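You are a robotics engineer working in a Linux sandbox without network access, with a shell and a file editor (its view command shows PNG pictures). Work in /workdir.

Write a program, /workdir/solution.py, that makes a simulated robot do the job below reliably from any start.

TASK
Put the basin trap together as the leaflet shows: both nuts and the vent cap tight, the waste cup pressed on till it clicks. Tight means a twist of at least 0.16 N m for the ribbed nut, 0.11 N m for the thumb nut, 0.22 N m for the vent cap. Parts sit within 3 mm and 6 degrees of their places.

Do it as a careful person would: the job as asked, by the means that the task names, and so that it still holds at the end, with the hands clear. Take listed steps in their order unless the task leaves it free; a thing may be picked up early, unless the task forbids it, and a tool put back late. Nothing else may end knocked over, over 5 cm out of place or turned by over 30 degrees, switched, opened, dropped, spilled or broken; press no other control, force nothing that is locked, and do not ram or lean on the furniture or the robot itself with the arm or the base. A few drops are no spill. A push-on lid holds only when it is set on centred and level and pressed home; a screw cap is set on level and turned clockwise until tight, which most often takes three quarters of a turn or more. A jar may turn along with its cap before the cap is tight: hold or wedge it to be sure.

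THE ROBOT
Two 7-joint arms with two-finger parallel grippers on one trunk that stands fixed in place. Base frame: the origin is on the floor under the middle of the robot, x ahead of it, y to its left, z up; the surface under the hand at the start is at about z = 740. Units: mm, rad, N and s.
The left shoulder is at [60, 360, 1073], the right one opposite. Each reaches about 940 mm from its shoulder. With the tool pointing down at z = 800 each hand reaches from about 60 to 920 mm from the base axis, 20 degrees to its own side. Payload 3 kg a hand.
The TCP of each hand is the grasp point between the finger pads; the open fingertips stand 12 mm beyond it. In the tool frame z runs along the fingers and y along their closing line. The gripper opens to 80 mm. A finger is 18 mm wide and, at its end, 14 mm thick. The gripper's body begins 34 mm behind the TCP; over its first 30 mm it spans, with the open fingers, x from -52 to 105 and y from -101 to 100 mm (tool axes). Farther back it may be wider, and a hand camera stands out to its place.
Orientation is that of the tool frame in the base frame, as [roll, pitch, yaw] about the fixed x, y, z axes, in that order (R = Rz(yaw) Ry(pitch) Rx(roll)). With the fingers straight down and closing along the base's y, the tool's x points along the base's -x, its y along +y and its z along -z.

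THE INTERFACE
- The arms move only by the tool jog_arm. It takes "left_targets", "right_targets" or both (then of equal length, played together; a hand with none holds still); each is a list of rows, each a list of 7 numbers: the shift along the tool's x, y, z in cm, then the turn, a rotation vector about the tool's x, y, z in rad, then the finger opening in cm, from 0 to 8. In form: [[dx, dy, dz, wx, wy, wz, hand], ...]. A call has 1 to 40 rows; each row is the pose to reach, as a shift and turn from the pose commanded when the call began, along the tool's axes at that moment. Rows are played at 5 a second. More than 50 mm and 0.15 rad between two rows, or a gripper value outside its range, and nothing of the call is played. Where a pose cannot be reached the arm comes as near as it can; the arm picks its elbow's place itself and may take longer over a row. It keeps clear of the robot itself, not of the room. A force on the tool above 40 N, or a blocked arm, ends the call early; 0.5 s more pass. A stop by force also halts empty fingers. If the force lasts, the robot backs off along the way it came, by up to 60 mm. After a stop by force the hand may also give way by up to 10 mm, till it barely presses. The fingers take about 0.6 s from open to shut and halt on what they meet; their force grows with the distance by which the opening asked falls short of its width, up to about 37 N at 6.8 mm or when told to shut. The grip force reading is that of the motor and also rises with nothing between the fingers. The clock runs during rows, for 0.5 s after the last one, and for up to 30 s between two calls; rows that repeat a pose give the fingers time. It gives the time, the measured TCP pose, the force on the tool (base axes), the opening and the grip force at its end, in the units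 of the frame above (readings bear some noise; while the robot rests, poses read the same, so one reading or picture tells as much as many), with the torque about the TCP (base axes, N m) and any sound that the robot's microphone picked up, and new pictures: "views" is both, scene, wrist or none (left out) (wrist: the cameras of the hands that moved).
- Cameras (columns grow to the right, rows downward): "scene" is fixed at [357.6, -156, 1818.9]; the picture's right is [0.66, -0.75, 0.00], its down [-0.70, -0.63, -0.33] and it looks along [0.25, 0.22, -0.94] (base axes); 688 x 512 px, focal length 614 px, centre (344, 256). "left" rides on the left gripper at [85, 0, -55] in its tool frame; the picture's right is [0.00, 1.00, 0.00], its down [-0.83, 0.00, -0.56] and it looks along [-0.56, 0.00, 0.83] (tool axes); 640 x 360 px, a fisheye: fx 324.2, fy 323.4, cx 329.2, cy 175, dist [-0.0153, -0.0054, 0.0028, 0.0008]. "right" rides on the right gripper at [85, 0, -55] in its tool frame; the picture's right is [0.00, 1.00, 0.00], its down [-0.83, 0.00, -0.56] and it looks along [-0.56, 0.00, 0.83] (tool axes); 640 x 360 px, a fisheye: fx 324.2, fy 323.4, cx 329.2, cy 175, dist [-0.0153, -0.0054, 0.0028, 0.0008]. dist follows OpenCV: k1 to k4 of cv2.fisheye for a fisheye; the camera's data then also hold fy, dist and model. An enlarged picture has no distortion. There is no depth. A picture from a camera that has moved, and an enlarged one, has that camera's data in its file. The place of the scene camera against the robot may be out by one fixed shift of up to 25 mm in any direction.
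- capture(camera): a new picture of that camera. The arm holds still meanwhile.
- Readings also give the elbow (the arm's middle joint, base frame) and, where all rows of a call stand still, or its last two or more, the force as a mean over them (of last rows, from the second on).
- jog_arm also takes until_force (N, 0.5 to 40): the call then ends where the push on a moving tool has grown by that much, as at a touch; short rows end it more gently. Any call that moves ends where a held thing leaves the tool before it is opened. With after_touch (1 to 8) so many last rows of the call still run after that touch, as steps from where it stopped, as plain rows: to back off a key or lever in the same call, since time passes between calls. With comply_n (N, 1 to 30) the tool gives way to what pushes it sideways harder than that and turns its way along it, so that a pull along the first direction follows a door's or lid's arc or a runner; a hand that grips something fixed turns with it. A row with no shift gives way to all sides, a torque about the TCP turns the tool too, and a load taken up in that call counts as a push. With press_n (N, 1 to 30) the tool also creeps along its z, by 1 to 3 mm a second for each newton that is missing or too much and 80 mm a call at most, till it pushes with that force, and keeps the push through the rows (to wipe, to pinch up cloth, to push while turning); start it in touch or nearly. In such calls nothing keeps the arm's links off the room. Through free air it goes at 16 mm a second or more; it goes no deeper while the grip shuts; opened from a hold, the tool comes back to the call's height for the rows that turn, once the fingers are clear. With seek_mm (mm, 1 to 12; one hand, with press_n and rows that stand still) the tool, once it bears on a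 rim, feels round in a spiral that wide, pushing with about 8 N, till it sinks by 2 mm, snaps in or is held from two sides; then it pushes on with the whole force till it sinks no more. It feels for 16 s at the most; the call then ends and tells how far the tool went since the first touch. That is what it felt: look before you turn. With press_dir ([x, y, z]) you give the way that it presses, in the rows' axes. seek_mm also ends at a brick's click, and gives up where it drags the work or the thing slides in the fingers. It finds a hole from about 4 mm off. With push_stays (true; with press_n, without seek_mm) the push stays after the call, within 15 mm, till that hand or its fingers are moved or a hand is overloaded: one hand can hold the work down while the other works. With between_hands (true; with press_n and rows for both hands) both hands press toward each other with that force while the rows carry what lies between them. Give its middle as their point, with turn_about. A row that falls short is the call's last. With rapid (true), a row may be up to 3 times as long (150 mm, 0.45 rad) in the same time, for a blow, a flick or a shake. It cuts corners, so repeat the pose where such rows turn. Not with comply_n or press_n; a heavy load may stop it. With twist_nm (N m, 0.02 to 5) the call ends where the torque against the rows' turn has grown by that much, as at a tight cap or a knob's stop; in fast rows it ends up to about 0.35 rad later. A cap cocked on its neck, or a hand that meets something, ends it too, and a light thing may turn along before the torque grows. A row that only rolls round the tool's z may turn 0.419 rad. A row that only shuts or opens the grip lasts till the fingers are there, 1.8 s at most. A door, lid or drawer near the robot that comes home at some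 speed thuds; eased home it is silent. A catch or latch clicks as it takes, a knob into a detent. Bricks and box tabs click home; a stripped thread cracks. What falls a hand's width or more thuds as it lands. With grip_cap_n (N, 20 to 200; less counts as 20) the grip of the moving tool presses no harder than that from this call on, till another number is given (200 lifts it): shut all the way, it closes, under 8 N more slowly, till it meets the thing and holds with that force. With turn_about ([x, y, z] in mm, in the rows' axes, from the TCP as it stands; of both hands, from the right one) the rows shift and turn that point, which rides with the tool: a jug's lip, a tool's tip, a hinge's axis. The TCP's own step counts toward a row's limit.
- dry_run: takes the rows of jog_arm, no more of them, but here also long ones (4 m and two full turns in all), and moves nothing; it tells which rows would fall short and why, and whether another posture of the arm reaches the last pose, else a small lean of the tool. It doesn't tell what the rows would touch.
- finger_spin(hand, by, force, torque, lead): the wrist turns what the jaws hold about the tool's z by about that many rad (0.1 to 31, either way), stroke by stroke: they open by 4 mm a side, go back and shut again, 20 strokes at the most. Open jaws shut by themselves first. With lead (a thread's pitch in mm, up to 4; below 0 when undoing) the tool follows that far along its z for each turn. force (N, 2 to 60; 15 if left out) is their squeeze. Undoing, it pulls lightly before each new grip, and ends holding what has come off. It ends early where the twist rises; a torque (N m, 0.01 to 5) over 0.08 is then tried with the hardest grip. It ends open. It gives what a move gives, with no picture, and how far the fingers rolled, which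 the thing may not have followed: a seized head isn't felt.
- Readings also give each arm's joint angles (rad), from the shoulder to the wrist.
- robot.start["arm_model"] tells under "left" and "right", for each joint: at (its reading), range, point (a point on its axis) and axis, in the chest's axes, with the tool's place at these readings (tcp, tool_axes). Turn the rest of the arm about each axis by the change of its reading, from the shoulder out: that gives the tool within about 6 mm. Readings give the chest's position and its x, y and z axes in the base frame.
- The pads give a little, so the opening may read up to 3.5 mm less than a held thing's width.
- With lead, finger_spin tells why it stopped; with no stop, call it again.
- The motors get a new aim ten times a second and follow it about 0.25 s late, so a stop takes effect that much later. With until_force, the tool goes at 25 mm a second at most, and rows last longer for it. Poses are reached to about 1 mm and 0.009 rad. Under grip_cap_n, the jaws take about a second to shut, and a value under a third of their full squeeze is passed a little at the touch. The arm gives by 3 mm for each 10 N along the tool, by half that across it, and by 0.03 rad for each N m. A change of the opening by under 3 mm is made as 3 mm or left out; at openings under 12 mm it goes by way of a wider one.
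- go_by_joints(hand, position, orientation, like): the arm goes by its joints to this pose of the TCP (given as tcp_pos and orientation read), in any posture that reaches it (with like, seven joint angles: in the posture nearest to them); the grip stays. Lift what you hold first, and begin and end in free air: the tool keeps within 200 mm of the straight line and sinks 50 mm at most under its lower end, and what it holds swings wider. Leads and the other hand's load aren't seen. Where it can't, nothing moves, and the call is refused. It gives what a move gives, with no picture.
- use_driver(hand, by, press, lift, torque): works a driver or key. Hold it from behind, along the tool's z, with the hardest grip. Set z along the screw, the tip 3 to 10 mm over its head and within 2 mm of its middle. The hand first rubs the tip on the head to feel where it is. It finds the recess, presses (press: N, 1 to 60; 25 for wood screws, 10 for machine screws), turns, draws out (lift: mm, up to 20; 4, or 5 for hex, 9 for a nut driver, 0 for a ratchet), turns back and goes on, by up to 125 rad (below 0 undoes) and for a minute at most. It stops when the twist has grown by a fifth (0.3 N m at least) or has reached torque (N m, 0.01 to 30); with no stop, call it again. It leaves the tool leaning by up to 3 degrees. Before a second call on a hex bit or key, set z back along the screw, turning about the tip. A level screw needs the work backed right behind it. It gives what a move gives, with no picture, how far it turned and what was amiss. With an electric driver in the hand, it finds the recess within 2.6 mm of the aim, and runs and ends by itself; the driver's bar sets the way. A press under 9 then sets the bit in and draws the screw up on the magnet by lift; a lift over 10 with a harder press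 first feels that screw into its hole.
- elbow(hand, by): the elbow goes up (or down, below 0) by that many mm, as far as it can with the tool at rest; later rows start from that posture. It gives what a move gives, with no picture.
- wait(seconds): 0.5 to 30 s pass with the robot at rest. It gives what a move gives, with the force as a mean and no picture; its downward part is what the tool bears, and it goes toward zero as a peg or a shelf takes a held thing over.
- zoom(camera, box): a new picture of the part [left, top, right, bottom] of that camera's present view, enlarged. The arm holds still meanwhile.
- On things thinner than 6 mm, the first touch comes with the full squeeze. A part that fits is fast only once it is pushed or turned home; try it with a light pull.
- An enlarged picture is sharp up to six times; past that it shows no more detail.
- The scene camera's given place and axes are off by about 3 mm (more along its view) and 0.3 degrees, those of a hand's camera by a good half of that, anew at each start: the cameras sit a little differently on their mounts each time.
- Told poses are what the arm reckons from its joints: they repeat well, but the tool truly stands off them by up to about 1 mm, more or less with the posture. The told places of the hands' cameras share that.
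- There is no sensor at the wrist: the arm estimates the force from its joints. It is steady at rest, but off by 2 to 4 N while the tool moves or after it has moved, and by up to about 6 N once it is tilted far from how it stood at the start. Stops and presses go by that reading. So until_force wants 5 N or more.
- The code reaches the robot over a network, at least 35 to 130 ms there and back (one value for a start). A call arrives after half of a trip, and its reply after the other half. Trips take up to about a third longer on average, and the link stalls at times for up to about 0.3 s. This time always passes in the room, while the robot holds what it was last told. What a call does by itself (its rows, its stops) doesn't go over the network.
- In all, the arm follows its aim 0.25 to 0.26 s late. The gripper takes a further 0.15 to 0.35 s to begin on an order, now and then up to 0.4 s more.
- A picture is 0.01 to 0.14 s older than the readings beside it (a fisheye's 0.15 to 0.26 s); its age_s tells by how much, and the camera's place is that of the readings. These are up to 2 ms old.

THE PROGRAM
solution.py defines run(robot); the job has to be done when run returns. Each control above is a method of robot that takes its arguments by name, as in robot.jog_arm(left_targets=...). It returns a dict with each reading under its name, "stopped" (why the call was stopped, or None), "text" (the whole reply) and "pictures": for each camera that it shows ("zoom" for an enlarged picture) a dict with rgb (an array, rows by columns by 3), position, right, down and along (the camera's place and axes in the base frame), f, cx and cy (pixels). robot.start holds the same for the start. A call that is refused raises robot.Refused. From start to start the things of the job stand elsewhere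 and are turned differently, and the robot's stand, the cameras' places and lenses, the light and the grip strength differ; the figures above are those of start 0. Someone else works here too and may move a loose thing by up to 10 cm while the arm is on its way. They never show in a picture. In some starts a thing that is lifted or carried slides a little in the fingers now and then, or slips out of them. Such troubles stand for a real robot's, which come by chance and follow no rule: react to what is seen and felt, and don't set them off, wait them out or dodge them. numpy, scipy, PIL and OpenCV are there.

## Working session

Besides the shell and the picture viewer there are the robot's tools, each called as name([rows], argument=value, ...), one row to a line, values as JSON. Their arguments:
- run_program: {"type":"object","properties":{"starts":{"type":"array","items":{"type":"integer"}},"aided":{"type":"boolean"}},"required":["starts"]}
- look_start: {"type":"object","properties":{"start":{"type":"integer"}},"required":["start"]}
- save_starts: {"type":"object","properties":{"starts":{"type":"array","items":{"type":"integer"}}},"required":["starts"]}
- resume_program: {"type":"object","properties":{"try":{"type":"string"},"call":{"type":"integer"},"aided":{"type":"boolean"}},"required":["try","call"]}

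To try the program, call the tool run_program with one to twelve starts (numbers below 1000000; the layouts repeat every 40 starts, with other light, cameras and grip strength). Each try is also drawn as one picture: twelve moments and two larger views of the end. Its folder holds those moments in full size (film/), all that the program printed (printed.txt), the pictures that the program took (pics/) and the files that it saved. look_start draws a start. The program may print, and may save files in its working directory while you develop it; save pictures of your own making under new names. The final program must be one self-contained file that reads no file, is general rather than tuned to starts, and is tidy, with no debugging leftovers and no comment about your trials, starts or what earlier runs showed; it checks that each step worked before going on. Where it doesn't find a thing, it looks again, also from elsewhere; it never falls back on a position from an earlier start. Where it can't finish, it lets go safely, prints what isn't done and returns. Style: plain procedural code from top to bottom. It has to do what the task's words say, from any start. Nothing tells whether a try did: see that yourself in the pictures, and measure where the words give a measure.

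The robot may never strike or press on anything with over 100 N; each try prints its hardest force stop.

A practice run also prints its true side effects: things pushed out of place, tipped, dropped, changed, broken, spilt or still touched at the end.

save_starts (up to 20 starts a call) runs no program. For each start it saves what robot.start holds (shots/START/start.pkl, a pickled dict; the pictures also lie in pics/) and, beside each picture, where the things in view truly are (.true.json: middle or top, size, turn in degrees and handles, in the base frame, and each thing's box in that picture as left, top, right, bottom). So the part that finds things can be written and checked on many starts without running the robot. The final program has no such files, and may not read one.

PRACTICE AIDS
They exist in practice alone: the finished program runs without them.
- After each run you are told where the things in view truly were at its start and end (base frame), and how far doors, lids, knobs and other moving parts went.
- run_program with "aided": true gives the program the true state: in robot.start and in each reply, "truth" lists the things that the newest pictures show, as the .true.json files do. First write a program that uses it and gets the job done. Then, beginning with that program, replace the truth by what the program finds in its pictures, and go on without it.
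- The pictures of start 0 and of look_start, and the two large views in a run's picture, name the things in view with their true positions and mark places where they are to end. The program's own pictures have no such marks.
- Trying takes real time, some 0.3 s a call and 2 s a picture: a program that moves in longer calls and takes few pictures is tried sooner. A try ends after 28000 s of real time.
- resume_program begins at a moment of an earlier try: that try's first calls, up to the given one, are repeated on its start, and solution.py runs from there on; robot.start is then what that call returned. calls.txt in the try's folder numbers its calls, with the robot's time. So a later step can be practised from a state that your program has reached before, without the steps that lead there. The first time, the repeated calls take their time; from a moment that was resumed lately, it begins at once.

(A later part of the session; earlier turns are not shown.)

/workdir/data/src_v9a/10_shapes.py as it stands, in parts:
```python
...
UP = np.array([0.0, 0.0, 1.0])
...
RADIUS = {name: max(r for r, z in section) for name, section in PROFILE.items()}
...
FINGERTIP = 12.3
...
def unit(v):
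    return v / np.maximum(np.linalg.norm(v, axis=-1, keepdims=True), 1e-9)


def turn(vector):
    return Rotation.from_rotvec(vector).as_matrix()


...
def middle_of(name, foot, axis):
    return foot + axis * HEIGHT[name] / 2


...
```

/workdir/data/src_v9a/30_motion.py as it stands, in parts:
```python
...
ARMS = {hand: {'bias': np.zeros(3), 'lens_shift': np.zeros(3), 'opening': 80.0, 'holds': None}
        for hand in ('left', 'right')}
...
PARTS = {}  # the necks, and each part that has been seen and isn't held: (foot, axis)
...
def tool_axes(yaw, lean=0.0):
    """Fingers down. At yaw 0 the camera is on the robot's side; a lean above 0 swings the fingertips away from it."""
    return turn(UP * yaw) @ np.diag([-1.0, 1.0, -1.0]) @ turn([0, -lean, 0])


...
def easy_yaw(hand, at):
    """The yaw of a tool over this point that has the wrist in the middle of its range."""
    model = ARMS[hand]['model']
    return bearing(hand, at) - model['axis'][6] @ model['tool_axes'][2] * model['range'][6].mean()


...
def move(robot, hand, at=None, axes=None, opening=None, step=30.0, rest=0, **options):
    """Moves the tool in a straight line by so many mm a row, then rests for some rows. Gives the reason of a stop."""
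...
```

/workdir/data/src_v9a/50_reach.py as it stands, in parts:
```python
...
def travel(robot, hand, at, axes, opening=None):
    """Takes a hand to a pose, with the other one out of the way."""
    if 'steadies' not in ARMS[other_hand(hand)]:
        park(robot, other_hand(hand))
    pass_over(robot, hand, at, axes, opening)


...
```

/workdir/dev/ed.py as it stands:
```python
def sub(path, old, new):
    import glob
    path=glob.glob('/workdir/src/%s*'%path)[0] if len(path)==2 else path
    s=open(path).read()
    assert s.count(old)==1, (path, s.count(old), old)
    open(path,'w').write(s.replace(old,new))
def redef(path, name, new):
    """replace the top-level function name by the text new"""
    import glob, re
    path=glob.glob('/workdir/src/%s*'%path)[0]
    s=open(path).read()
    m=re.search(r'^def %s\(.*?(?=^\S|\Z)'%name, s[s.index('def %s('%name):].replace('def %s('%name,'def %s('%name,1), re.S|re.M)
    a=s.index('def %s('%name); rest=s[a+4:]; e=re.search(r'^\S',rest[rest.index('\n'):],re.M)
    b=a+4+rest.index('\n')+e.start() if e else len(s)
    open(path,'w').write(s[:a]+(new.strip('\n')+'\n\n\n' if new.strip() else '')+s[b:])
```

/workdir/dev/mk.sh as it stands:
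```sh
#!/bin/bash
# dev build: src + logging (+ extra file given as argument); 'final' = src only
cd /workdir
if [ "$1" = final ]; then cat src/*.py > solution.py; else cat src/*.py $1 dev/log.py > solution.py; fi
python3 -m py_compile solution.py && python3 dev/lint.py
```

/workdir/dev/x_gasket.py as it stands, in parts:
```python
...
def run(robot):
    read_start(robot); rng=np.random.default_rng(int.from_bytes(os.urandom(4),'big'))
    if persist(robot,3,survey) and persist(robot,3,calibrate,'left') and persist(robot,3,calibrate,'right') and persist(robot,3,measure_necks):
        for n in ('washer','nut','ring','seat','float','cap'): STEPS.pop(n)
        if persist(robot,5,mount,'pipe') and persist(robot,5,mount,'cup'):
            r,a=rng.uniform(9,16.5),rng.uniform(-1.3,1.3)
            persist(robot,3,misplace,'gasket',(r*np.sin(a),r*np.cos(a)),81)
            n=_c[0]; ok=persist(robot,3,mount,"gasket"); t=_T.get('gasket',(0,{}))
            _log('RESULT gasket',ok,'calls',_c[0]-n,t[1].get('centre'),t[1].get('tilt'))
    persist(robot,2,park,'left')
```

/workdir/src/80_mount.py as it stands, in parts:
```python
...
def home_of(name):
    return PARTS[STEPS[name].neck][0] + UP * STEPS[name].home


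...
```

run_program(starts=[100,101,104,102,106,647], aided=true)

```text
start 100: the program ran to its end; ended at 505 s after 219 calls; force stops 0; side effects: none; picture: runs/063_start100/film.png
truly, at the start (base frame, mm): inlet pipe middle [602.0, 58.0, 782.0], turned 36.0 degrees; blue washer middle [787.0, 182.0, 761.0], turned -93.0 degrees; red ring middle [799.0, 421.0, 759.0], turned -93.0 degrees; valve seat middle [588.0, -212.0, 752.0], turned 22.0 degrees; valve float middle [544.0, -391.0, 756.0], turned -34.0 degrees; black gasket middle [791.0, 259.0, 760.0], turned -93.0 degrees; strainer middle [795.0, 344.0, 762.0], turned -93.0 degrees; drain cover middle [741.0, -307.0, 751.0], turned 49.0 degrees; ribbed nut middle [531.0, 38.0, 753.0], turned -19.0 degrees; vent cap middle [582.0, -81.0, 761.0], turned -71.0 degrees; waste cup middle [612.0, 279.0, 774.0], turned -29.0 degrees; thumb nut middle [720.0, -227.0, 746.0], turned 153.0 degrees; ribbed board middle [793.0, 299.0, 748.0], turned -93.0 degrees
truly, at the end (base frame, mm): inlet pipe middle [740.0, 16.0, 877.0], turned 66.0 degrees; blue washer middle [787.0, 182.0, 761.0], turned -93.0 degrees; red ring middle [799.0, 421.0, 759.0], turned -93.0 degrees; valve seat middle [588.0, -212.0, 752.0], turned 22.0 degrees; valve float middle [544.0, -391.0, 756.0], turned -34.0 degrees; black gasket middle [753.0, 27.0, 943.0], turned -107.0 degrees; strainer middle [795.0, 344.0, 762.0], turned -93.0 degrees; drain cover middle [741.0, -307.0, 751.0], turned 49.0 degrees; ribbed nut middle [531.0, 38.0, 753.0], turned -19.0 degrees; vent cap middle [582.0, -81.0, 761.0], turned -71.0 degrees; waste cup middle [740.0, 16.0, 934.0], turned -19.0 degrees; thumb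 nut middle [720.0, -227.0, 746.0], turned 153.0 degrees
Trouble: the black gasket is not where it should be.
Trouble: the black gasket is not where it should be.
Trouble: the black gasket is not where it should be.

start 101: the program ran to its end; ended at 320 s after 139 calls; force stops 0; side effects: none; picture: runs/063_start101/film.png
truly, at the start (base frame, mm): inlet pipe middle [535.0, -134.0, 782.0], turned -79.0 degrees; blue washer middle [762.0, 33.0, 761.0], turned -86.0 degrees; red ring middle [747.0, 272.0, 759.0], turned -86.0 degrees; valve seat middle [697.0, -255.0, 752.0], turned -53.0 degrees; valve float middle [586.0, -307.0, 756.0], turned -43.0 degrees; black gasket middle [757.0, 110.0, 760.0], turned -86.0 degrees; strainer middle [752.0, 195.0, 762.0], turned -86.0 degrees; drain cover middle [438.0, -452.0, 751.0], turned -141.0 degrees; ribbed nut middle [523.0, 298.0, 753.0], turned -14.0 degrees; vent cap middle [514.0, -229.0, 761.0], turned -41.0 degrees; waste cup middle [579.0, 44.0, 774.0], turned 169.0 degrees; thumb nut middle [437.0, -173.0, 746.0], turned -166.0 degrees; ribbed board middle [754.0, 150.0, 748.0], turned -86.0 degrees; leaflet middle [906.0, -255.0, 873.0], turned -81.0 degrees
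truly, at the end (base frame, mm): inlet pipe middle [640.0, -86.0, 877.0], turned -28.0 degrees; blue washer middle [762.0, 33.0, 761.0], turned -86.0 degrees; red ring middle [747.0, 272.0, 759.0], turned -86.0 degrees; valve seat middle [697.0, -255.0, 752.0], turned -53.0 degrees; valve float middle [586.0, -307.0, 756.0], turned -43.0 degrees; black gasket middle [640.0, -86.0, 943.0], turned -106.0 degrees; strainer middle [752.0, 195.0, 762.0], turned -86.0 degrees; drain cover middle [438.0, -452.0, 751.0], turned -141.0 degrees; ribbed nut middle [523.0, 298.0, 753.0], turned -14.0 degrees; vent cap middle [514.0, -229.0, 761.0], turned -41.0 degrees; waste cup middle [640.0, -86.0, 934.0], turned 163.0 degrees; thumb nut middle [437.0, -173.0, 746.0], turned -166.0 degrees; leaflet middle [906.0, -255.0, 873.0], turned -81.0 degrees; ribbed board middle [754.0, 150.0, 748.0], turned -86.0 degrees

start 104: the program ran to its end; ended at 444 s after 177 calls; force stops 0; side effects: none; picture: runs/063_start104/film.png
truly, at the start (base frame, mm): inlet pipe middle [536.0, 319.0, 782.0], turned -24.0 degrees; blue washer middle [705.0, 293.0, 761.0], turned -98.0 degrees; red ring middle [737.0, 531.0, 759.0], turned -98.0 degrees; valve seat middle [510.0, 13.0, 752.0], turned -85.0 degrees; valve float middle [464.0, -68.0, 756.0], turned -133.0 degrees; black gasket middle [715.0, 371.0, 760.0], turned -98.0 degrees; strainer middle [727.0, 455.0, 762.0], turned -98.0 degrees; drain cover middle [511.0, -274.0, 751.0], turned 72.0 degrees; ribbed nut middle [447.0, 24.0, 753.0], turned -103.0 degrees; vent cap middle [717.0, -320.0, 761.0], turned -55.0 degrees; waste cup middle [503.0, 180.0, 774.0], turned -109.0 degrees; thumb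 nut middle [596.0, -219.0, 746.0], turned 36.0 degrees
truly, at the end (base frame, mm): inlet pipe middle [640.0, 115.0, 877.0], turned -21.0 degrees; blue washer middle [705.0, 293.0, 761.0], turned -98.0 degrees; red ring middle [737.0, 531.0, 759.0], turned -98.0 degrees; valve seat middle [510.0, 13.0, 752.0], turned -85.0 degrees; valve float middle [464.0, -68.0, 756.0], turned -133.0 degrees; black gasket middle [640.0, 114.0, 943.0], turned -121.0 degrees; strainer middle [727.0, 455.0, 762.0], turned -98.0 degrees; drain cover middle [511.0, -274.0, 751.0], turned 72.0 degrees; ribbed nut middle [447.0, 24.0, 753.0], turned -103.0 degrees; vent cap middle [717.0, -320.0, 761.0], turned -55.0 degrees; waste cup middle [640.0, 115.0, 934.0], turned -111.0 degrees; thumb nut middle [596.0, -219.0, 746.0], turned 36.0 degrees
Trouble: the inlet pipe slipped out of the fingers.
Trouble: the inlet pipe slipped out of the fingers.

start 102: the program ran to its end; ended at 321 s after 136 calls; force stops 0; side effects: none; picture: runs/063_start102/film.png
truly, at the start (base frame, mm): inlet pipe middle [593.0, 44.0, 782.0], turned 128.0 degrees; blue washer middle [879.0, 157.0, 761.0], turned -63.0 degrees; red ring middle [771.0, 371.0, 759.0], turned -63.0 degrees; valve seat middle [645.0, 157.0, 752.0], turned 150.0 degrees; valve float middle [463.0, -74.0, 756.0], turned 45.0 degrees; black gasket middle [844.0, 227.0, 760.0], turned -63.0 degrees; strainer middle [805.0, 303.0, 762.0], turned -63.0 degrees; drain cover middle [565.0, -83.0, 751.0], turned -60.0 degrees; ribbed nut middle [517.0, 368.0, 753.0], turned 62.0 degrees; vent cap middle [615.0, -437.0, 761.0], turned 100.0 degrees; waste cup middle [641.0, 292.0, 774.0], turned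 136.0 degrees; thumb nut middle [516.0, -238.0, 746.0], turned 7.0 degrees; leaflet middle [980.0, -179.0, 873.0], turned -73.0 degrees
truly, at the end (base frame, mm): inlet pipe middle [689.0, 16.0, 877.0], turned 120.0 degrees; blue washer middle [879.0, 157.0, 761.0], turned -63.0 degrees; red ring middle [771.0, 372.0, 759.0], turned -63.0 degrees; valve seat middle [645.0, 157.0, 752.0], turned 150.0 degrees; valve float middle [463.0, -74.0, 756.0], turned 45.0 degrees; black gasket middle [690.0, 15.0, 943.0], turned 151.0 degrees; strainer middle [805.0, 303.0, 762.0], turned -63.0 degrees; drain cover middle [565.0, -83.0, 751.0], turned -60.0 degrees; ribbed nut middle [517.0, 368.0, 753.0], turned 62.0 degrees; vent cap middle [615.0, -437.0, 761.0], turned 100.0 degrees; waste cup middle [689.0, 16.0, 934.0], turned 115.0 degrees; thumb nut middle [516.0, -238.0, 746.0], turned 7.0 degrees

start 106: the program ran to its end; ended at 407 s after 170 calls; force stops 0; side effects: none; picture: runs/063_start106/film.png
truly, at the start (base frame, mm): inlet pipe middle [467.0, 90.0, 782.0], turned 91.0 degrees; blue washer middle [608.0, 80.0, 761.0], turned -90.0 degrees; red ring middle [609.0, 320.0, 759.0], turned -90.0 degrees; valve seat middle [690.0, -87.0, 752.0], turned 27.0 degrees; valve float middle [451.0, -4.0, 756.0], turned -12.0 degrees; black gasket middle [609.0, 158.0, 760.0], turned -90.0 degrees; strainer middle [609.0, 243.0, 762.0], turned -90.0 degrees; drain cover middle [682.0, -355.0, 751.0], turned -1.0 degrees; ribbed nut middle [450.0, 348.0, 753.0], turned 171.0 degrees; vent cap middle [420.0, -364.0, 761.0], turned 104.0 degrees; waste cup middle [715.0, 176.0, 774.0], turned -99.0 degrees; thumb nut middle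 [520.0, -237.0, 746.0], turned -59.0 degrees; ribbed board middle [609.0, 198.0, 748.0], turned -90.0 degrees
truly, at the end (base frame, mm): inlet pipe middle [590.0, -35.0, 877.0], turned 87.0 degrees; blue washer middle [608.0, 80.0, 761.0], turned -90.0 degrees; red ring middle [609.0, 320.0, 759.0], turned -90.0 degrees; valve seat middle [690.0, -87.0, 752.0], turned 27.0 degrees; valve float middle [451.0, -4.0, 756.0], turned -12.0 degrees; black gasket middle [590.0, -34.0, 943.0], turned -107.0 degrees; strainer middle [609.0, 243.0, 762.0], turned -90.0 degrees; drain cover middle [682.0, -355.0, 751.0], turned -1.0 degrees; ribbed nut middle [450.0, 348.0, 753.0], turned 171.0 degrees; vent cap middle [420.0, -364.0, 761.0], turned 104.0 degrees; waste cup middle [590.0, -35.0, 934.0], turned -119.0 degrees; thumb nut middle [520.0, -237.0, 746.0], turned -59.0 degrees
Trouble: the black gasket is not where it should be.

start 647: the program ran to its end; ended at 340 s after 144 calls; force stops 0; side effects: none; picture: runs/063_start647/film.png
truly, at the start (base frame, mm): inlet pipe middle [584.0, 249.0, 782.0], turned -10.0 degrees; blue washer middle [555.0, -51.0, 761.0], turned -102.0 degrees; red ring middle [604.0, 184.0, 759.0], turned -102.0 degrees; valve seat middle [529.0, -399.0, 752.0], turned 51.0 degrees; valve float middle [466.0, -539.0, 756.0], turned 21.0 degrees; black gasket middle [571.0, 25.0, 760.0], turned -102.0 degrees; strainer middle [588.0, 108.0, 762.0], turned -102.0 degrees; drain cover middle [408.0, -382.0, 751.0], turned 51.0 degrees; ribbed nut middle [431.0, 12.0, 753.0], turned -4.0 degrees; vent cap middle [643.0, -345.0, 761.0], turned -33.0 degrees; waste cup middle [383.0, 123.0, 774.0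], turned 1.0 degrees; thumb nut middle [362.0, -232.0, 746.0], turned -85.0 degrees; ribbed board middle [579.0, 64.0, 748.0], turned -102.0 degrees; leaflet middle [829.0, -328.0, 873.0], turned -99.0 degrees
truly, at the end (base frame, mm): inlet pipe middle [540.0, -185.0, 877.0], turned -49.0 degrees; blue washer middle [555.0, -51.0, 761.0], turned -102.0 degrees; red ring middle [604.0, 184.0, 759.0], turned -102.0 degrees; valve seat middle [529.0, -399.0, 752.0], turned 51.0 degrees; valve float middle [466.0, -539.0, 756.0], turned 21.0 degrees; black gasket middle [540.0, -185.0, 943.0], turned -121.0 degrees; strainer middle [589.0, 109.0, 762.0], turned -102.0 degrees; drain cover middle [408.0, -382.0, 751.0], turned 51.0 degrees; ribbed nut middle [431.0, 12.0, 753.0], turned -4.0 degrees; vent cap middle [643.0, -345.0, 761.0], turned -33.0 degrees; waste cup middle [540.0, -185.0, 934.0], turned -14.0 degrees; thumb nut middle [362.0, -232.0, 746.0], turned -85.0 degrees
```

```bash
cd /workdir; for s in 100 106; do echo "== $s"; sed -n '/DROPPED/,$p' runs/063_start$s/log.txt | grep -E "DROPPED|-> \(arr|centre_gasket|FIT.*in_place|RESULT|TROUBLE|TOUCH" | sed 's/centre_gasket<settle_ring/cg/; s/d(tool).*share/share/' | cut -c1-150 | head -48; done; for s in 101 102 104 647; do echo "== $s";  sed -n '/DROPPED/,$p' runs/063_start$s/log.txt | grep -E "DROPPED|-> \(arr|RESULT|TROUBLE|centre_gasket" | sed 's/centre_gasket<settle_ring/cg/' | cut -c1-120 | head -8; done
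```

```text
== 100
[109 t250] DROPPED gasket (np.float64(-10.257230965861972), np.float64(6.015718195556253))
[111 t254]   -> (array([750.74,  25.8 , 940.48]), array([0.27, 0.26, 0.93]))
[113 t268] cg  l [751.3  26.1 952.5] w 79.7 F [-0.5  0.8 -0.1] {'until_force': 6} 
[114 t270] cg  l [751.8  26.9 952.4] w 56.0 F [-1.1 -0.3 -0.6]  
[115 t271] cg  l [751.7  26.9 959.8] w 52.5 F [-1.   0.2 -0.6] {'until_force': 8} ['stopped in row 3 (left hand): the held thing left the tool; the co
[116 t273] cg  l [751.8  26.8 959.9] w 80.0 F [-0.8  0.9 -0.4]  
[117 t274] cg  l [739.9  14.5 949.8] w 80.0 F [0.6 0.9 0.5]  
[118 t277] cg  l [739.8  14.3 949.6] w 57.0 F [-0.2 -0.2  0.8]  
[119 t278] cg  l [739.8  14.3 949.5] w 80.0 F [ 0.  -0.4  0.8]  
[120 t282] cg  l [740.1  14.5 949.5] w 80.0 F [-1.5  0.2 -0.5]  
[121 t284] cg  l [740.1  15.2 949.9] w 57.1 F [-0.7  1.5  0.7]  
[122 t286] cg  l [740.1  15.2 949.9] w 80.0 F [-0.8  1.6  0.4]  
[123 t287] cg  l [739.9  14.9 995. ] w 80.0 F [-2.   0.5 -1.5]  
[126 t295] press_down<settle_ring  l [740.9  14.5 961.7] w 44.2 F [-1.6  0.5  1.3] {'until_force': 6} ['TOUCH']
[130 t306] press_down<settle_ring  l [740.7  15.  959.2] w 44.0 F [-2.3  0.3  0.5] {'until_force': 6} ['TOUCH']
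[133 t310]   FIT 34 in_place gasket [739.73  13.97 933.42] share 0.58 sup -16 col 0.29  true [750.0, 27.0, 943.0] tilt 22
[133 t310]   FIT 35 in_place gasket [739.55  14.47 934.35] share 0.62 sup -10 col 0.33  true [750.0, 27.0, 943.0] tilt 22
[136 t315]   -> (array([749.23,  26.32, 940.26]), array([0.25, 0.27, 0.93]))
[144 t332] !! TROUBLE in mount the black gasket is not where it should be
[147 t336]   -> (array([752.67,  23.89, 940.29]), array([0.34, 0.2 , 0.92]))
[149 t349] cg  l [753.4  24.9 952.3] w 80.0 F [-1.2  0.8  1. ] {'until_force': 6} 
[150 t351] cg  l [753.   24.2 952.2] w 56.2 F [-1.   0.4  1.5]  
[151 t352] cg  l [753.5  24.5 964.8] w 52.6 F [-0.4  1.2 -0.8] {'until_force': 8} ['stopped in row 5 (left hand): the held thing left the tool; the co
[152 t354] cg  l [753.5  24.5 964.8] w 79.5 F [-0.4  1.2 -0.9]  
[153 t356] cg  l [740.1  14.4 949.6] w 79.5 F [-0.9  0.6  0. ]  
[154 t359] cg  l [740.1  14.4 949.6] w 56.8 F [-0.4  0.  -0.2]  
[155 t360] cg  l [740.1  14.4 949.6] w 79.8 F [-0.7  0.1 -0.4]  
[156 t364] cg  l [740.   14.7 949.5] w 79.8 F [-1.7  0.1 -0.8]  
[157 t366] cg  l [739.9  14.9 950.2] w 57.0 F [-0.7 -0.4  0.8]  
[158 t368] cg  l [740.   15.  949.4] w 79.8 F [-1.  -0.6  0.1]  
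[159 t370] cg  l [739.6  15.4 994.3] w 79.8 F [-0.2 -0.2 -1.4]  
[162 t377] press_down<settle_ring  l [739.8  13.8 962.3] w 44.0 F [-1.7 -0.5  1. ] {'until_force': 6} ['TOUCH']
[166 t388] press_down<settle_ring  l [740.4  14.4 958.9] w 43.8 F [-0.5  2.1  1. ] {'until_force': 6} ['TOUCH']
[169 t392]   FIT 61 in_place gasket [739.75  14.53 933.55] share 0.62 sup -10 col 0.31  true [753.0, 25.0, 943.0] tilt 22
[169 t392]   FIT 62 in_place gasket [740.13  13.84 934.71] share 0.61 sup -17 col 0.33  true [753.0, 25.0, 943.0] tilt 22
[172 t396]   -> (array([751.56,  24.45, 940.43]), array([0.31, 0.22, 0.93]))
[180 t416] !! TROUBLE in mount the black gasket is not where it should be
[183 t419]   -> (array([753.33,  22.64, 940.26]), array([0.34, 0.18, 0.92]))
[185 t433] cg  l [754.5  22.7 952.6] w 80.0 F [-0.8 -0.1  0.8] {'until_force': 6} 
[186 t434] cg  l [753.8  23.1 952.7] w 56.2 F [ 0.1 -0.8  0.6]  
[187 t436] cg  l [754.3  23.  967.3] w 52.6 F [-0.2  0.6 -0.5] {'until_force': 8} ['stopped in row 5 (left hand): the held thing left the tool; the co
[188 t438] cg  l [754.3  23.1 967.1] w 79.5 F [-0.2  0.  -0.1]  
[189 t440] cg  l [740.4  14.2 949.5] w 79.5 F [-0.2 -0.6  1.2]  
[190 t442] cg  l [740.2  14.2 949.5] w 56.5 F [-0.1 -0.1  0.3]  
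[191 t444] cg  l [740.3  14.2 949.5] w 79.5 F [-0.1 -0.2  0.1]  
[192 t447] cg  l [739.6  14.3 950. ] w 79.5 F [-0.7 -0.7  0.7]  
[193 t449] cg  l [741.9  16.  952.4] w 57.9 F [3.2 1.5 4.8]  
[194 t451] cg  l [738.4  13.  948.7] w 80.0 F [-0.2  1.4  4. ]  
== 106
[105 t240] DROPPED gasket (np.float64(-7.158596956555715), np.float64(5.6765077948862865))
[107 t243]   -> (array([596.63, -40.74, 942.29]), array([ 0.15, -0.17,  0.97]))
[109 t255] cg  l [597.1 -41.5 952.7] w 80.0 F [0.6 0.  0.6] {'until_force': 6} 
[110 t257] cg  l [597.1 -41.5 952.8] w 56.6 F [0.6 0.  0.6]  
[111 t258] cg  l [597.1 -41.7 960.1] w 52.3 F [ 0.   0.3 -0.2] {'until_force': 8} ['stopped in row 3 (left hand): the held thing left the tool; the co
[112 t260] cg  l [597.1 -41.7 959.9] w 80.0 F [0.3 0.2 0.4]  
[113 t262] cg  l [590.5 -34.7 949.6] w 80.0 F [ 0.2 -1.9  1.8]  
[114 t264] cg  l [590.5 -34.9 950. ] w 57.7 F [ 0.2 -2.   1.9]  
[115 t266] cg  l [590.5 -34.9 950. ] w 80.0 F [ 0.2 -2.   2. ]  
[116 t269] cg  l [590.3 -34.4 949.6] w 80.0 F [-0.7 -0.9  1.4]  
[117 t271] cg  l [590.6 -34.7 949.8] w 63.6 F [-0.5 -1.3  1.4]  
[118 t273] cg  l [590.6 -34.7 949.8] w 79.6 F [-0.8 -1.   1.2]  
[119 t275] cg  l [590.1 -34.7 994.1] w 79.6 F [ 0.1 -0.1  0.7]  
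[122 t283] press_down<settle_ring  l [590.7 -34.6 959. ] w 43.7 F [1.8 0.2 0.7] {'until_force': 6} ['TOUCH']
[126 t293] press_down<settle_ring  l [590.3 -35.8 958.7] w 43.7 F [-0.9 -1.2  1.6] {'until_force': 6} ['TOUCH']
[129 t298]   FIT 34 in_place gasket [590.95 -34.49 933.88] share 0.49 sup -27 col 0.31  true [597.0, -42.0, 945.0] tilt 13
[129 t298]   FIT 35 in_place gasket [591.47 -34.37 936.59] share 0.63 sup -5 col 0.38  true [597.0, -42.0, 945.0] tilt 13
[132 t302]   -> (array([596.57, -41.09, 942.31]), array([ 0.14, -0.17,  0.98]))
[138 t325] take<mount  r [580.9 -23.1 980.4] w 22.6 F [-0.1  0.1  0.1] {'until_force': 5} ['TOUCH']
[140 t328] !! TROUBLE in mount the black gasket is not where it should be
[144 t341]   -> (array([596.44, -41.1 , 942.61]), array([ 0.15, -0.19,  0.97]))
[146 t352] cg  l [596.1 -41.9 952.5] w 79.6 F [ 0.4 -0.8  1.5] {'until_force': 6} 
[147 t354] cg  l [597.  -42.1 952.8] w 56.2 F [ 0.7 -1.5  0.6]  
[148 t356] cg  l [597.3 -41.9 970. ] w 56.2 F [ 0.2 -1.   0. ] {'until_force': 8} 
[149 t358] cg  l [590.3 -34.5 970.7] w 56.2 F [ 1.2 -0.8  1. ]  
[150 t360] cg  l [590.6 -35.1 953.9] w 56.2 F [ 1.4 -0.4  2.8] {'until_force': 6} 
[151 t362] cg  l [590.3 -34.6 953.9] w 80.0 F [ 1.2 -0.4  2. ]  
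[152 t363] cg  l [590.3 -34.9 949.4] w 80.0 F [ 0.7 -0.2  2.6]  
[153 t365] cg  l [590.  -34.8 949.1] w 57.7 F [ 0.9 -1.   1.9]  
[154 t367] cg  l [590.4 -34.9 949.4] w 80.0 F [ 0.2 -1.6  0.9]  
[155 t370] cg  l [590.  -34.6 949.8] w 80.0 F [ 0.2 -1.2  0.6]  
[156 t372] cg  l [590.2 -34.6 949.7] w 57.7 F [ 0.1 -1.2  0.1]  
[157 t374] cg  l [590.2 -34.6 949.7] w 79.6 F [ 0.1 -1.3  0. ]  
[158 t376] cg  l [590.5 -34.5 994.5] w 79.6 F [-0.1 -0.9  0.7]  
[161 t383] press_down<settle_ring  l [591.2 -34.7 958.1] w 43.7 F [-0.3 -1.8  2.9] {'until_force': 6} ['TOUCH']
[165 t394] press_down<settle_ring  l [590.8 -35.2 958.3] w 43.7 F [ 0.9 -0.5  3.1] {'until_force': 6} ['TOUCH']
[168 t399]   FIT 61 in_place gasket [590.57 -33.79 939.7 ] share 0.98 sup 78 col 0.88  true [590.0, -34.0, 943.0] tilt 0
[168 t399]   FIT 62 in_place gasket [590.56 -33.74 939.76] share 0.98 sup 78 col 0.86  true [590.0, -34.0, 943.0] tilt 0
[168 t399] RESULT gasket True calls 63 [590.0, -34.0, 943.0] 0
== 101
[110 t244] DROPPED gasket (np.float64(-13.784582503568451), np.float64(7.695011346150931))
[115 t258]   -> (array([655.34, -89.28, 939.57]), array([ 0.39, -0.13,  0.91]))
[117 t273] cg  r [655.4 -90.3 952.4] w 79.6 F [-0.1  0.9  1.4] {'until_force': 6} 
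[118 t275] cg  r [655.  -90.3 952.7] w 56.2 F [0.2 1.5 0. ]  
[119 t276] cg  r [655.  -90.7 970.9] w 55.9 F [ 0.5  0.9 -1.4] {'until_force': 8} 
[120 t278] cg  r [639.9 -86.2 970.7] w 55.9 F [2.  1.9 0.5]  
[121 t280] cg  r [641.  -85.7 961. ] w 55.9 F [ 0.7  1.9 -0.4] {'until_force': 6} ['TOUCH']
[122 t283] cg  r [640.2 -86.3 960.8] w 80.1 F [1.3 2.1 0.4]  
== 102
[107 t250] DROPPED gasket (np.float64(-9.171274260294279), np.float64(12.595942332854476))
[109 t253]   -> (array([704.42,   9.25, 940.18]), array([ 0.35, -0.16,  0.92]))
[111 t267] cg  l [705.9   8.4 952.6] w 79.6 F [-1.3  0.   1.8] {'until_force': 6} 
[112 t269] cg  l [705.5   8.6 952.5] w 56.2 F [-0.8 -0.4  1. ]  
[113 t271] cg  l [705.    9.  970.2] w 56.2 F [-1.2 -0.6 -1.3] {'until_force': 8} 
[114 t272] cg  l [691.2  14.8 970.3] w 56.2 F [ 1.4  0.1 -0.6]  
[115 t275] cg  l [690.9  15.4 954.3] w 56.2 F [0.4 0.3 2.7] {'until_force': 6} 
[116 t277] cg  l [690.8  15.2 954.3] w 80.0 F [-0.4  0.3 -0.3]  
== 104
[149 t372] DROPPED gasket (np.float64(-7.820795911992689), np.float64(6.094381511395163))
[151 t374]   -> (array([649.43, 108.06, 942.2 ]), array([ 0.21, -0.13,  0.97]))
[153 t388] cg  l [650.1 107.5 952.5] w 80.0 F [-0.5  1.1  1.8] {'until_force': 6} 
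[154 t390] cg  l [650.1 107.5 952.6] w 56.5 F [-0.1  0.9  1.6]  
[155 t392] cg  l [650.4 107.2 970.1] w 56.5 F [-0.9  1.4 -1.8] {'until_force': 8} 
[156 t393] cg  l [640.7 112.9 971. ] w 56.5 F [-0.3  0.7 -0.2]  
[157 t396] cg  l [640.4 113.3 953.4] w 56.5 F [-0.6  0.9  2.1] {'until_force': 6} 
[158 t398] cg  l [640.5 113.3 953.4] w 80.0 F [-0.7  1.1  1.4]  
== 647
[112 t257] DROPPED gasket (np.float64(-1.8181267524574354), np.float64(13.072126797012153))
[116 t269]   -> (array([ 527.07, -176.78,  940.34]), array([-0.32,  0.21,  0.92]))
[118 t283] cg  l [ 525.9 -176.3  952.3] w 80.2 F [-0.3 -2.   1.3] {'until_force': 6} 
[119 t285] cg  l [ 526.4 -176.3  952.4] w 56.2 F [-0.9 -2.2  1.1]  
[120 t286] cg  l [ 526.1 -175.9  970.1] w 56.2 F [-0.6 -2.1 -0.4] {'until_force': 8} 
[121 t288] cg  l [ 540.1 -184.6  971.1] w 56.2 F [-0.7  0.4  0.9]  
[122 t291] cg  l [ 539.8 -185.   953.8] w 56.2 F [-0.6 -0.1  4. ] {'until_force': 6} 
[123 t293] cg  l [ 539.8 -185.   953.8] w 80.2 F [-0.4 -0.2  2.6]  
```

```bash
cd /workdir; python3 - <<'E'
import sys; sys.path.insert(0,'dev')
from ed import *
redef('80','centre_gasket','''
def centre_gasket(robot, hand):
    """Closes the jaws round the cup's flange from two directions, which brings the gasket to the middle.

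    If it hangs far over the flange, it is first taken lightly by its outside and lifted there."""
    foot, axis = PARTS['gasket']
    at = np.r_[PARTS['cup'][0][:2], home_of('gasket')[2] + FINGERTIP - 2]
    off = (middle_of('gasket', foot, axis) - at) * [1, 1, 0]
    yaw = (np.arctan2(off[1], off[0]) - easy_yaw(hand, at) + np.pi / 2) % np.pi - np.pi / 2
    axes, aside = tool_axes(easy_yaw(hand, at) + yaw), at + 4.5 * unit(off)
    travel(robot, hand, aside + off + UP * 45, axes, 80)
    if np.linalg.norm(off) > 7 and not move(robot, hand, aside + off, axes, step=5, rest=2, until_force=6):
        move(robot, hand, opening=2 * RADIUS['gasket'] - 4, rest=6, grip_cap_n=20)
        if not move(robot, hand, aside + off + UP * 18, axes, step=3, until_force=8):
            move(robot, hand, aside + UP * 18, axes, step=4, rest=2)
            move(robot, hand, aside + UP * 4, axes, step=2, until_force=6)
        move(robot, hand, opening=80, rest=5)
    for frame in (axes, turn(-UP * np.copysign(np.pi / 2, yaw)) @ axes):
        if not move(robot, hand, at, frame, step=5, rest=1, until_force=8):
            move(robot, hand, at, frame, 2 * RADIUS['gasket'] + 1, rest=7)
            move(robot, hand, at, frame, 80, rest=4)
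    move(robot, hand, ARMS[hand]['at'] + UP * 45, step=10)
''')
E
dev/mk.sh dev/x_gasket.py; sed -i 's/rng.uniform(9,16.5)/rng.uniform(6,15)/' dev/x_gasket.py; dev/mk.sh dev/x_gasket.py
```

```text
unused: []
longest line 143
unused: []
longest line 143
```

run_program(starts=[100,106,104,647,140,146,649,658], aided=true)

```text
start 100: the program ran to its end; ended at 324 s after 137 calls; force stops 0; side effects: none; picture: runs/064_start100/film.png
truly, at the start (base frame, mm): inlet pipe middle [602.0, 58.0, 782.0], turned 36.0 degrees; blue washer middle [787.0, 182.0, 761.0], turned -93.0 degrees; red ring middle [799.0, 421.0, 759.0], turned -93.0 degrees; valve seat middle [588.0, -212.0, 752.0], turned 22.0 degrees; valve float middle [544.0, -391.0, 756.0], turned -34.0 degrees; black gasket middle [791.0, 259.0, 760.0], turned -93.0 degrees; strainer middle [795.0, 344.0, 762.0], turned -93.0 degrees; drain cover middle [741.0, -307.0, 751.0], turned 49.0 degrees; ribbed nut middle [531.0, 38.0, 753.0], turned -19.0 degrees; vent cap middle [582.0, -81.0, 761.0], turned -71.0 degrees; waste cup middle [612.0, 279.0, 774.0], turned -29.0 degrees; thumb nut middle [720.0, -227.0, 746.0], turned 153.0 degrees; ribbed board middle [793.0, 299.0, 748.0], turned -93.0 degrees
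truly, at the end (base frame, mm): inlet pipe middle [740.0, 15.0, 877.0], turned 38.0 degrees; blue washer middle [785.0, 183.0, 761.0], turned -93.0 degrees; red ring middle [798.0, 423.0, 759.0], turned -93.0 degrees; valve seat middle [588.0, -212.0, 752.0], turned 22.0 degrees; valve float middle [544.0, -391.0, 756.0], turned -34.0 degrees; black gasket middle [740.0, 15.0, 943.0], turned -115.0 degrees; strainer middle [795.0, 345.0, 762.0], turned -93.0 degrees; drain cover middle [741.0, -307.0, 751.0], turned 49.0 degrees; ribbed nut middle [531.0, 38.0, 753.0], turned -19.0 degrees; vent cap middle [582.0, -81.0, 761.0], turned -71.0 degrees; waste cup middle [740.0, 15.0, 934.0], turned -48.0 degrees; thumb nut middle [720.0, -227.0, 746.0], turned 153.0 degrees

start 106: the program ran to its end; ended at 498 s after 214 calls; force stops 0; side effects: none; picture: runs/064_start106/film.png
truly, at the start (base frame, mm): inlet pipe middle [467.0, 90.0, 782.0], turned 91.0 degrees; blue washer middle [608.0, 80.0, 761.0], turned -90.0 degrees; red ring middle [609.0, 320.0, 759.0], turned -90.0 degrees; valve seat middle [690.0, -87.0, 752.0], turned 27.0 degrees; valve float middle [451.0, -4.0, 756.0], turned -12.0 degrees; black gasket middle [609.0, 158.0, 760.0], turned -90.0 degrees; strainer middle [609.0, 243.0, 762.0], turned -90.0 degrees; drain cover middle [682.0, -355.0, 751.0], turned -1.0 degrees; ribbed nut middle [450.0, 348.0, 753.0], turned 171.0 degrees; vent cap middle [420.0, -364.0, 761.0], turned 104.0 degrees; waste cup middle [715.0, 176.0, 774.0], turned -99.0 degrees; thumb nut middle [520.0, -237.0, 746.0], turned -59.0 degrees; ribbed board middle [609.0, 198.0, 748.0], turned -90.0 degrees
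truly, at the end (base frame, mm): inlet pipe middle [590.0, -35.0, 878.0], turned 111.0 degrees; blue washer middle [609.0, 80.0, 761.0], turned -90.0 degrees; red ring middle [609.0, 320.0, 759.0], turned -90.0 degrees; valve seat middle [690.0, -87.0, 752.0], turned 27.0 degrees; valve float middle [451.0, -4.0, 756.0], turned -12.0 degrees; black gasket middle [605.0, -27.0, 943.0], turned -119.0 degrees; strainer middle [609.0, 243.0, 762.0], turned -90.0 degrees; drain cover middle [682.0, -355.0, 751.0], turned -1.0 degrees; ribbed nut middle [450.0, 348.0, 753.0], turned 171.0 degrees; vent cap middle [420.0, -364.0, 761.0], turned 104.0 degrees; waste cup middle [590.0, -35.0, 934.0], turned -105.0 degrees; thumb nut middle [520.0, -237.0, 746.0], turned -59.0 degrees
Trouble: the black gasket is not where it should be.
Trouble: the black gasket is not where it should be.
Trouble: the black gasket is not where it should be.

start 104: the program ran to its end; ended at 325 s after 134 calls; force stops 0; side effects: none; picture: runs/064_start104/film.png
truly, at the start (base frame, mm): inlet pipe middle [536.0, 319.0, 782.0], turned -24.0 degrees; blue washer middle [705.0, 293.0, 761.0], turned -98.0 degrees; red ring middle [737.0, 531.0, 759.0], turned -98.0 degrees; valve seat middle [510.0, 13.0, 752.0], turned -85.0 degrees; valve float middle [464.0, -68.0, 756.0], turned -133.0 degrees; black gasket middle [715.0, 371.0, 760.0], turned -98.0 degrees; strainer middle [727.0, 455.0, 762.0], turned -98.0 degrees; drain cover middle [511.0, -274.0, 751.0], turned 72.0 degrees; ribbed nut middle [447.0, 24.0, 753.0], turned -103.0 degrees; vent cap middle [717.0, -320.0, 761.0], turned -55.0 degrees; waste cup middle [503.0, 180.0, 774.0], turned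 -109.0 degrees; thumb nut middle [596.0, -219.0, 746.0], turned 36.0 degrees
truly, at the end (base frame, mm): inlet pipe middle [640.0, 114.0, 877.0], turned -42.0 degrees; blue washer middle [705.0, 293.0, 761.0], turned -98.0 degrees; red ring middle [737.0, 531.0, 759.0], turned -98.0 degrees; valve seat middle [510.0, 13.0, 752.0], turned -85.0 degrees; valve float middle [464.0, -68.0, 756.0], turned -133.0 degrees; black gasket middle [640.0, 114.0, 943.0], turned -124.0 degrees; strainer middle [727.0, 455.0, 762.0], turned -98.0 degrees; drain cover middle [511.0, -274.0, 751.0], turned 72.0 degrees; ribbed nut middle [447.0, 24.0, 753.0], turned -103.0 degrees; vent cap middle [717.0, -320.0, 761.0], turned -55.0 degrees; waste cup middle [640.0, 114.0, 934.0], turned -112.0 degrees; thumb nut middle [596.0, -219.0, 746.0], turned 36.0 degrees

start 647: the program ran to its end; ended at 345 s after 148 calls; force stops 0; side effects: none; picture: runs/064_start647/film.png
truly, at the start (base frame, mm): inlet pipe middle [584.0, 249.0, 782.0], turned -10.0 degrees; blue washer middle [555.0, -51.0, 761.0], turned -102.0 degrees; red ring middle [604.0, 184.0, 759.0], turned -102.0 degrees; valve seat middle [529.0, -399.0, 752.0], turned 51.0 degrees; valve float middle [466.0, -539.0, 756.0], turned 21.0 degrees; black gasket middle [571.0, 25.0, 760.0], turned -102.0 degrees; strainer middle [588.0, 108.0, 762.0], turned -102.0 degrees; drain cover middle [408.0, -382.0, 751.0], turned 51.0 degrees; ribbed nut middle [431.0, 12.0, 753.0], turned -4.0 degrees; vent cap middle [643.0, -345.0, 761.0], turned -33.0 degrees; waste cup middle [383.0, 123.0, 774.0], turned 1.0 degrees; thumb nut middle [362.0, -232.0, 746.0], turned -85.0 degrees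; ribbed board middle [579.0, 64.0, 748.0], turned -102.0 degrees; leaflet middle [829.0, -328.0, 873.0], turned -99.0 degrees
truly, at the end (base frame, mm): inlet pipe middle [540.0, -185.0, 877.0], turned -50.0 degrees; blue washer middle [555.0, -51.0, 761.0], turned -102.0 degrees; red ring middle [604.0, 184.0, 759.0], turned -102.0 degrees; valve seat middle [529.0, -399.0, 752.0], turned 51.0 degrees; valve float middle [466.0, -539.0, 756.0], turned 21.0 degrees; black gasket middle [540.0, -185.0, 943.0], turned -121.0 degrees; strainer middle [588.0, 108.0, 762.0], turned -102.0 degrees; drain cover middle [408.0, -382.0, 751.0], turned 51.0 degrees; ribbed nut middle [431.0, 12.0, 753.0], turned -4.0 degrees; vent cap middle [643.0, -345.0, 761.0], turned -33.0 degrees; waste cup middle [540.0, -185.0, 934.0], turned -12.0 degrees; thumb nut middle [362.0, -232.0, 746.0], turned -85.0 degrees

start 140: the program ran to its end; ended at 317 s after 128 calls; force stops 0; side effects: none; picture: runs/064_start140/film.png
truly, at the start (base frame, mm): inlet pipe middle [602.0, 58.0, 782.0], turned 36.0 degrees; blue washer middle [787.0, 181.0, 761.0], turned -93.0 degrees; red ring middle [799.0, 421.0, 759.0], turned -93.0 degrees; valve seat middle [588.0, -212.0, 752.0], turned 21.0 degrees; valve float middle [544.0, -392.0, 756.0], turned -34.0 degrees; black gasket middle [791.0, 259.0, 760.0], turned -93.0 degrees; strainer middle [795.0, 344.0, 762.0], turned -93.0 degrees; drain cover middle [741.0, -308.0, 751.0], turned 49.0 degrees; ribbed nut middle [531.0, 38.0, 753.0], turned -19.0 degrees; vent cap middle [582.0, -81.0, 761.0], turned -71.0 degrees; waste cup middle [613.0, 279.0, 774.0], turned -29.0 degrees; thumb nut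 middle [720.0, -227.0, 746.0], turned 153.0 degrees; ribbed board middle [793.0, 299.0, 748.0], turned -93.0 degrees
truly, at the end (base frame, mm): inlet pipe middle [741.0, 15.0, 877.0], turned 37.0 degrees; blue washer middle [787.0, 181.0, 761.0], turned -93.0 degrees; red ring middle [799.0, 421.0, 759.0], turned -93.0 degrees; valve seat middle [588.0, -212.0, 752.0], turned 21.0 degrees; valve float middle [544.0, -392.0, 756.0], turned -34.0 degrees; black gasket middle [741.0, 15.0, 943.0], turned -116.0 degrees; strainer middle [795.0, 344.0, 762.0], turned -93.0 degrees; drain cover middle [741.0, -308.0, 751.0], turned 49.0 degrees; ribbed nut middle [531.0, 38.0, 753.0], turned -19.0 degrees; vent cap middle [582.0, -81.0, 761.0], turned -71.0 degrees; waste cup middle [741.0, 15.0, 934.0], turned -49.0 degrees; thumb nut middle [720.0, -227.0, 746.0], turned 153.0 degrees

start 146: the program ran to its end; ended at 302 s after 130 calls; force stops 0; side effects: none; picture: runs/064_start146/film.png
truly, at the start (base frame, mm): inlet pipe middle [467.0, 91.0, 782.0], turned 91.0 degrees; blue washer middle [608.0, 80.0, 761.0], turned -90.0 degrees; red ring middle [609.0, 320.0, 759.0], turned -90.0 degrees; valve seat middle [691.0, -87.0, 752.0], turned 27.0 degrees; valve float middle [451.0, -4.0, 756.0], turned -12.0 degrees; black gasket middle [609.0, 158.0, 760.0], turned -90.0 degrees; strainer middle [609.0, 243.0, 762.0], turned -90.0 degrees; drain cover middle [682.0, -355.0, 751.0], turned 0.0 degrees; ribbed nut middle [450.0, 348.0, 753.0], turned 171.0 degrees; vent cap middle [420.0, -364.0, 761.0], turned 104.0 degrees; waste cup middle [715.0, 176.0, 774.0], turned -99.0 degrees; thumb nut middle [520.0, -237.0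, 746.0], turned -59.0 degrees; ribbed board middle [609.0, 198.0, 748.0], turned -90.0 degrees
truly, at the end (base frame, mm): inlet pipe middle [591.0, -35.0, 877.0], turned 85.0 degrees; blue washer middle [608.0, 80.0, 761.0], turned -90.0 degrees; red ring middle [609.0, 320.0, 759.0], turned -90.0 degrees; valve seat middle [691.0, -87.0, 752.0], turned 27.0 degrees; valve float middle [451.0, -4.0, 756.0], turned -12.0 degrees; black gasket middle [591.0, -34.0, 943.0], turned -110.0 degrees; strainer middle [609.0, 243.0, 762.0], turned -90.0 degrees; drain cover middle [682.0, -355.0, 751.0], turned 0.0 degrees; ribbed nut middle [450.0, 348.0, 753.0], turned 171.0 degrees; vent cap middle [420.0, -364.0, 761.0], turned 104.0 degrees; waste cup middle [591.0, -35.0, 934.0], turned -122.0 degrees; thumb nut middle [520.0, -237.0, 746.0], turned -59.0 degrees

start 649: the program ran to its end; ended at 320 s after 137 calls; force stops 0; side effects: none; picture: runs/064_start649/film.png
truly, at the start (base frame, mm): inlet pipe middle [671.0, -2.0, 782.0], turned -32.0 degrees; blue washer middle [583.0, 202.0, 761.0], turned -78.0 degrees; red ring middle [534.0, 436.0, 759.0], turned -78.0 degrees; valve seat middle [532.0, -196.0, 752.0], turned -150.0 degrees; valve float middle [402.0, -266.0, 756.0], turned -1.0 degrees; black gasket middle [567.0, 278.0, 760.0], turned -78.0 degrees; strainer middle [550.0, 361.0, 762.0], turned -78.0 degrees; drain cover middle [366.0, -85.0, 751.0], turned 127.0 degrees; ribbed nut middle [770.0, 145.0, 753.0], turned 158.0 degrees; vent cap middle [447.0, -402.0, 761.0], turned -129.0 degrees; waste cup middle [400.0, 152.0, 774.0], turned 175.0 degrees; thumb nut middle [588.0, -215.0, 746.0], turned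 -39.0 degrees; ribbed board middle [559.0, 317.0, 748.0], turned -78.0 degrees
truly, at the end (base frame, mm): inlet pipe middle [539.0, 15.0, 877.0], turned -54.0 degrees; blue washer middle [583.0, 202.0, 761.0], turned -78.0 degrees; red ring middle [534.0, 436.0, 759.0], turned -78.0 degrees; valve seat middle [532.0, -196.0, 752.0], turned -150.0 degrees; valve float middle [402.0, -266.0, 756.0], turned -1.0 degrees; black gasket middle [539.0, 16.0, 943.0], turned -106.0 degrees; strainer middle [550.0, 361.0, 762.0], turned -78.0 degrees; drain cover middle [366.0, -85.0, 751.0], turned 127.0 degrees; ribbed nut middle [770.0, 145.0, 753.0], turned 158.0 degrees; vent cap middle [447.0, -402.0, 761.0], turned -129.0 degrees; waste cup middle [539.0, 15.0, 934.0], turned 171.0 degrees; thumb nut middle [588.0, -215.0, 746.0], turned -39.0 degrees; ribbed board middle [559.0, 317.0, 748.0], turned -78.0 degrees

start 658: the program ran to its end; ended at 353 s after 148 calls; force stops 0; side effects: none; picture: runs/064_start658/film.png
truly, at the start (base frame, mm): inlet pipe middle [671.0, 218.0, 782.0], turned 87.0 degrees; blue washer middle [799.0, 238.0, 761.0], turned -97.0 degrees; red ring middle [830.0, 476.0, 759.0], turned -97.0 degrees; valve seat middle [780.0, -330.0, 752.0], turned -177.0 degrees; valve float middle [814.0, -140.0, 756.0], turned 96.0 degrees; black gasket middle [809.0, 316.0, 760.0], turned -97.0 degrees; strainer middle [820.0, 400.0, 762.0], turned -97.0 degrees; drain cover middle [676.0, -15.0, 751.0], turned -148.0 degrees; ribbed nut middle [554.0, -3.0, 753.0], turned 164.0 degrees; vent cap middle [697.0, -207.0, 761.0], turned -58.0 degrees; waste cup middle [937.0, 240.0, 774.0], turned 176.0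 degrees; thumb nut middle [621.0, 221.0, 746.0], turned 55.0 degrees
truly, at the end (base frame, mm): inlet pipe middle [790.0, 115.0, 877.0], turned 81.0 degrees; blue washer middle [799.0, 238.0, 761.0], turned -97.0 degrees; red ring middle [830.0, 476.0, 759.0], turned -97.0 degrees; valve seat middle [780.0, -330.0, 752.0], turned -177.0 degrees; valve float middle [814.0, -140.0, 756.0], turned 96.0 degrees; black gasket middle [790.0, 115.0, 943.0], turned -115.0 degrees; strainer middle [820.0, 400.0, 762.0], turned -97.0 degrees; drain cover middle [676.0, -15.0, 751.0], turned -148.0 degrees; ribbed nut middle [554.0, -3.0, 753.0], turned 164.0 degrees; vent cap middle [697.0, -207.0, 761.0], turned -58.0 degrees; waste cup middle [790.0, 115.0, 934.0], turned -87.0 degrees; thumb nut middle [621.0, 221.0, 746.0], turned 55.0 degrees
```

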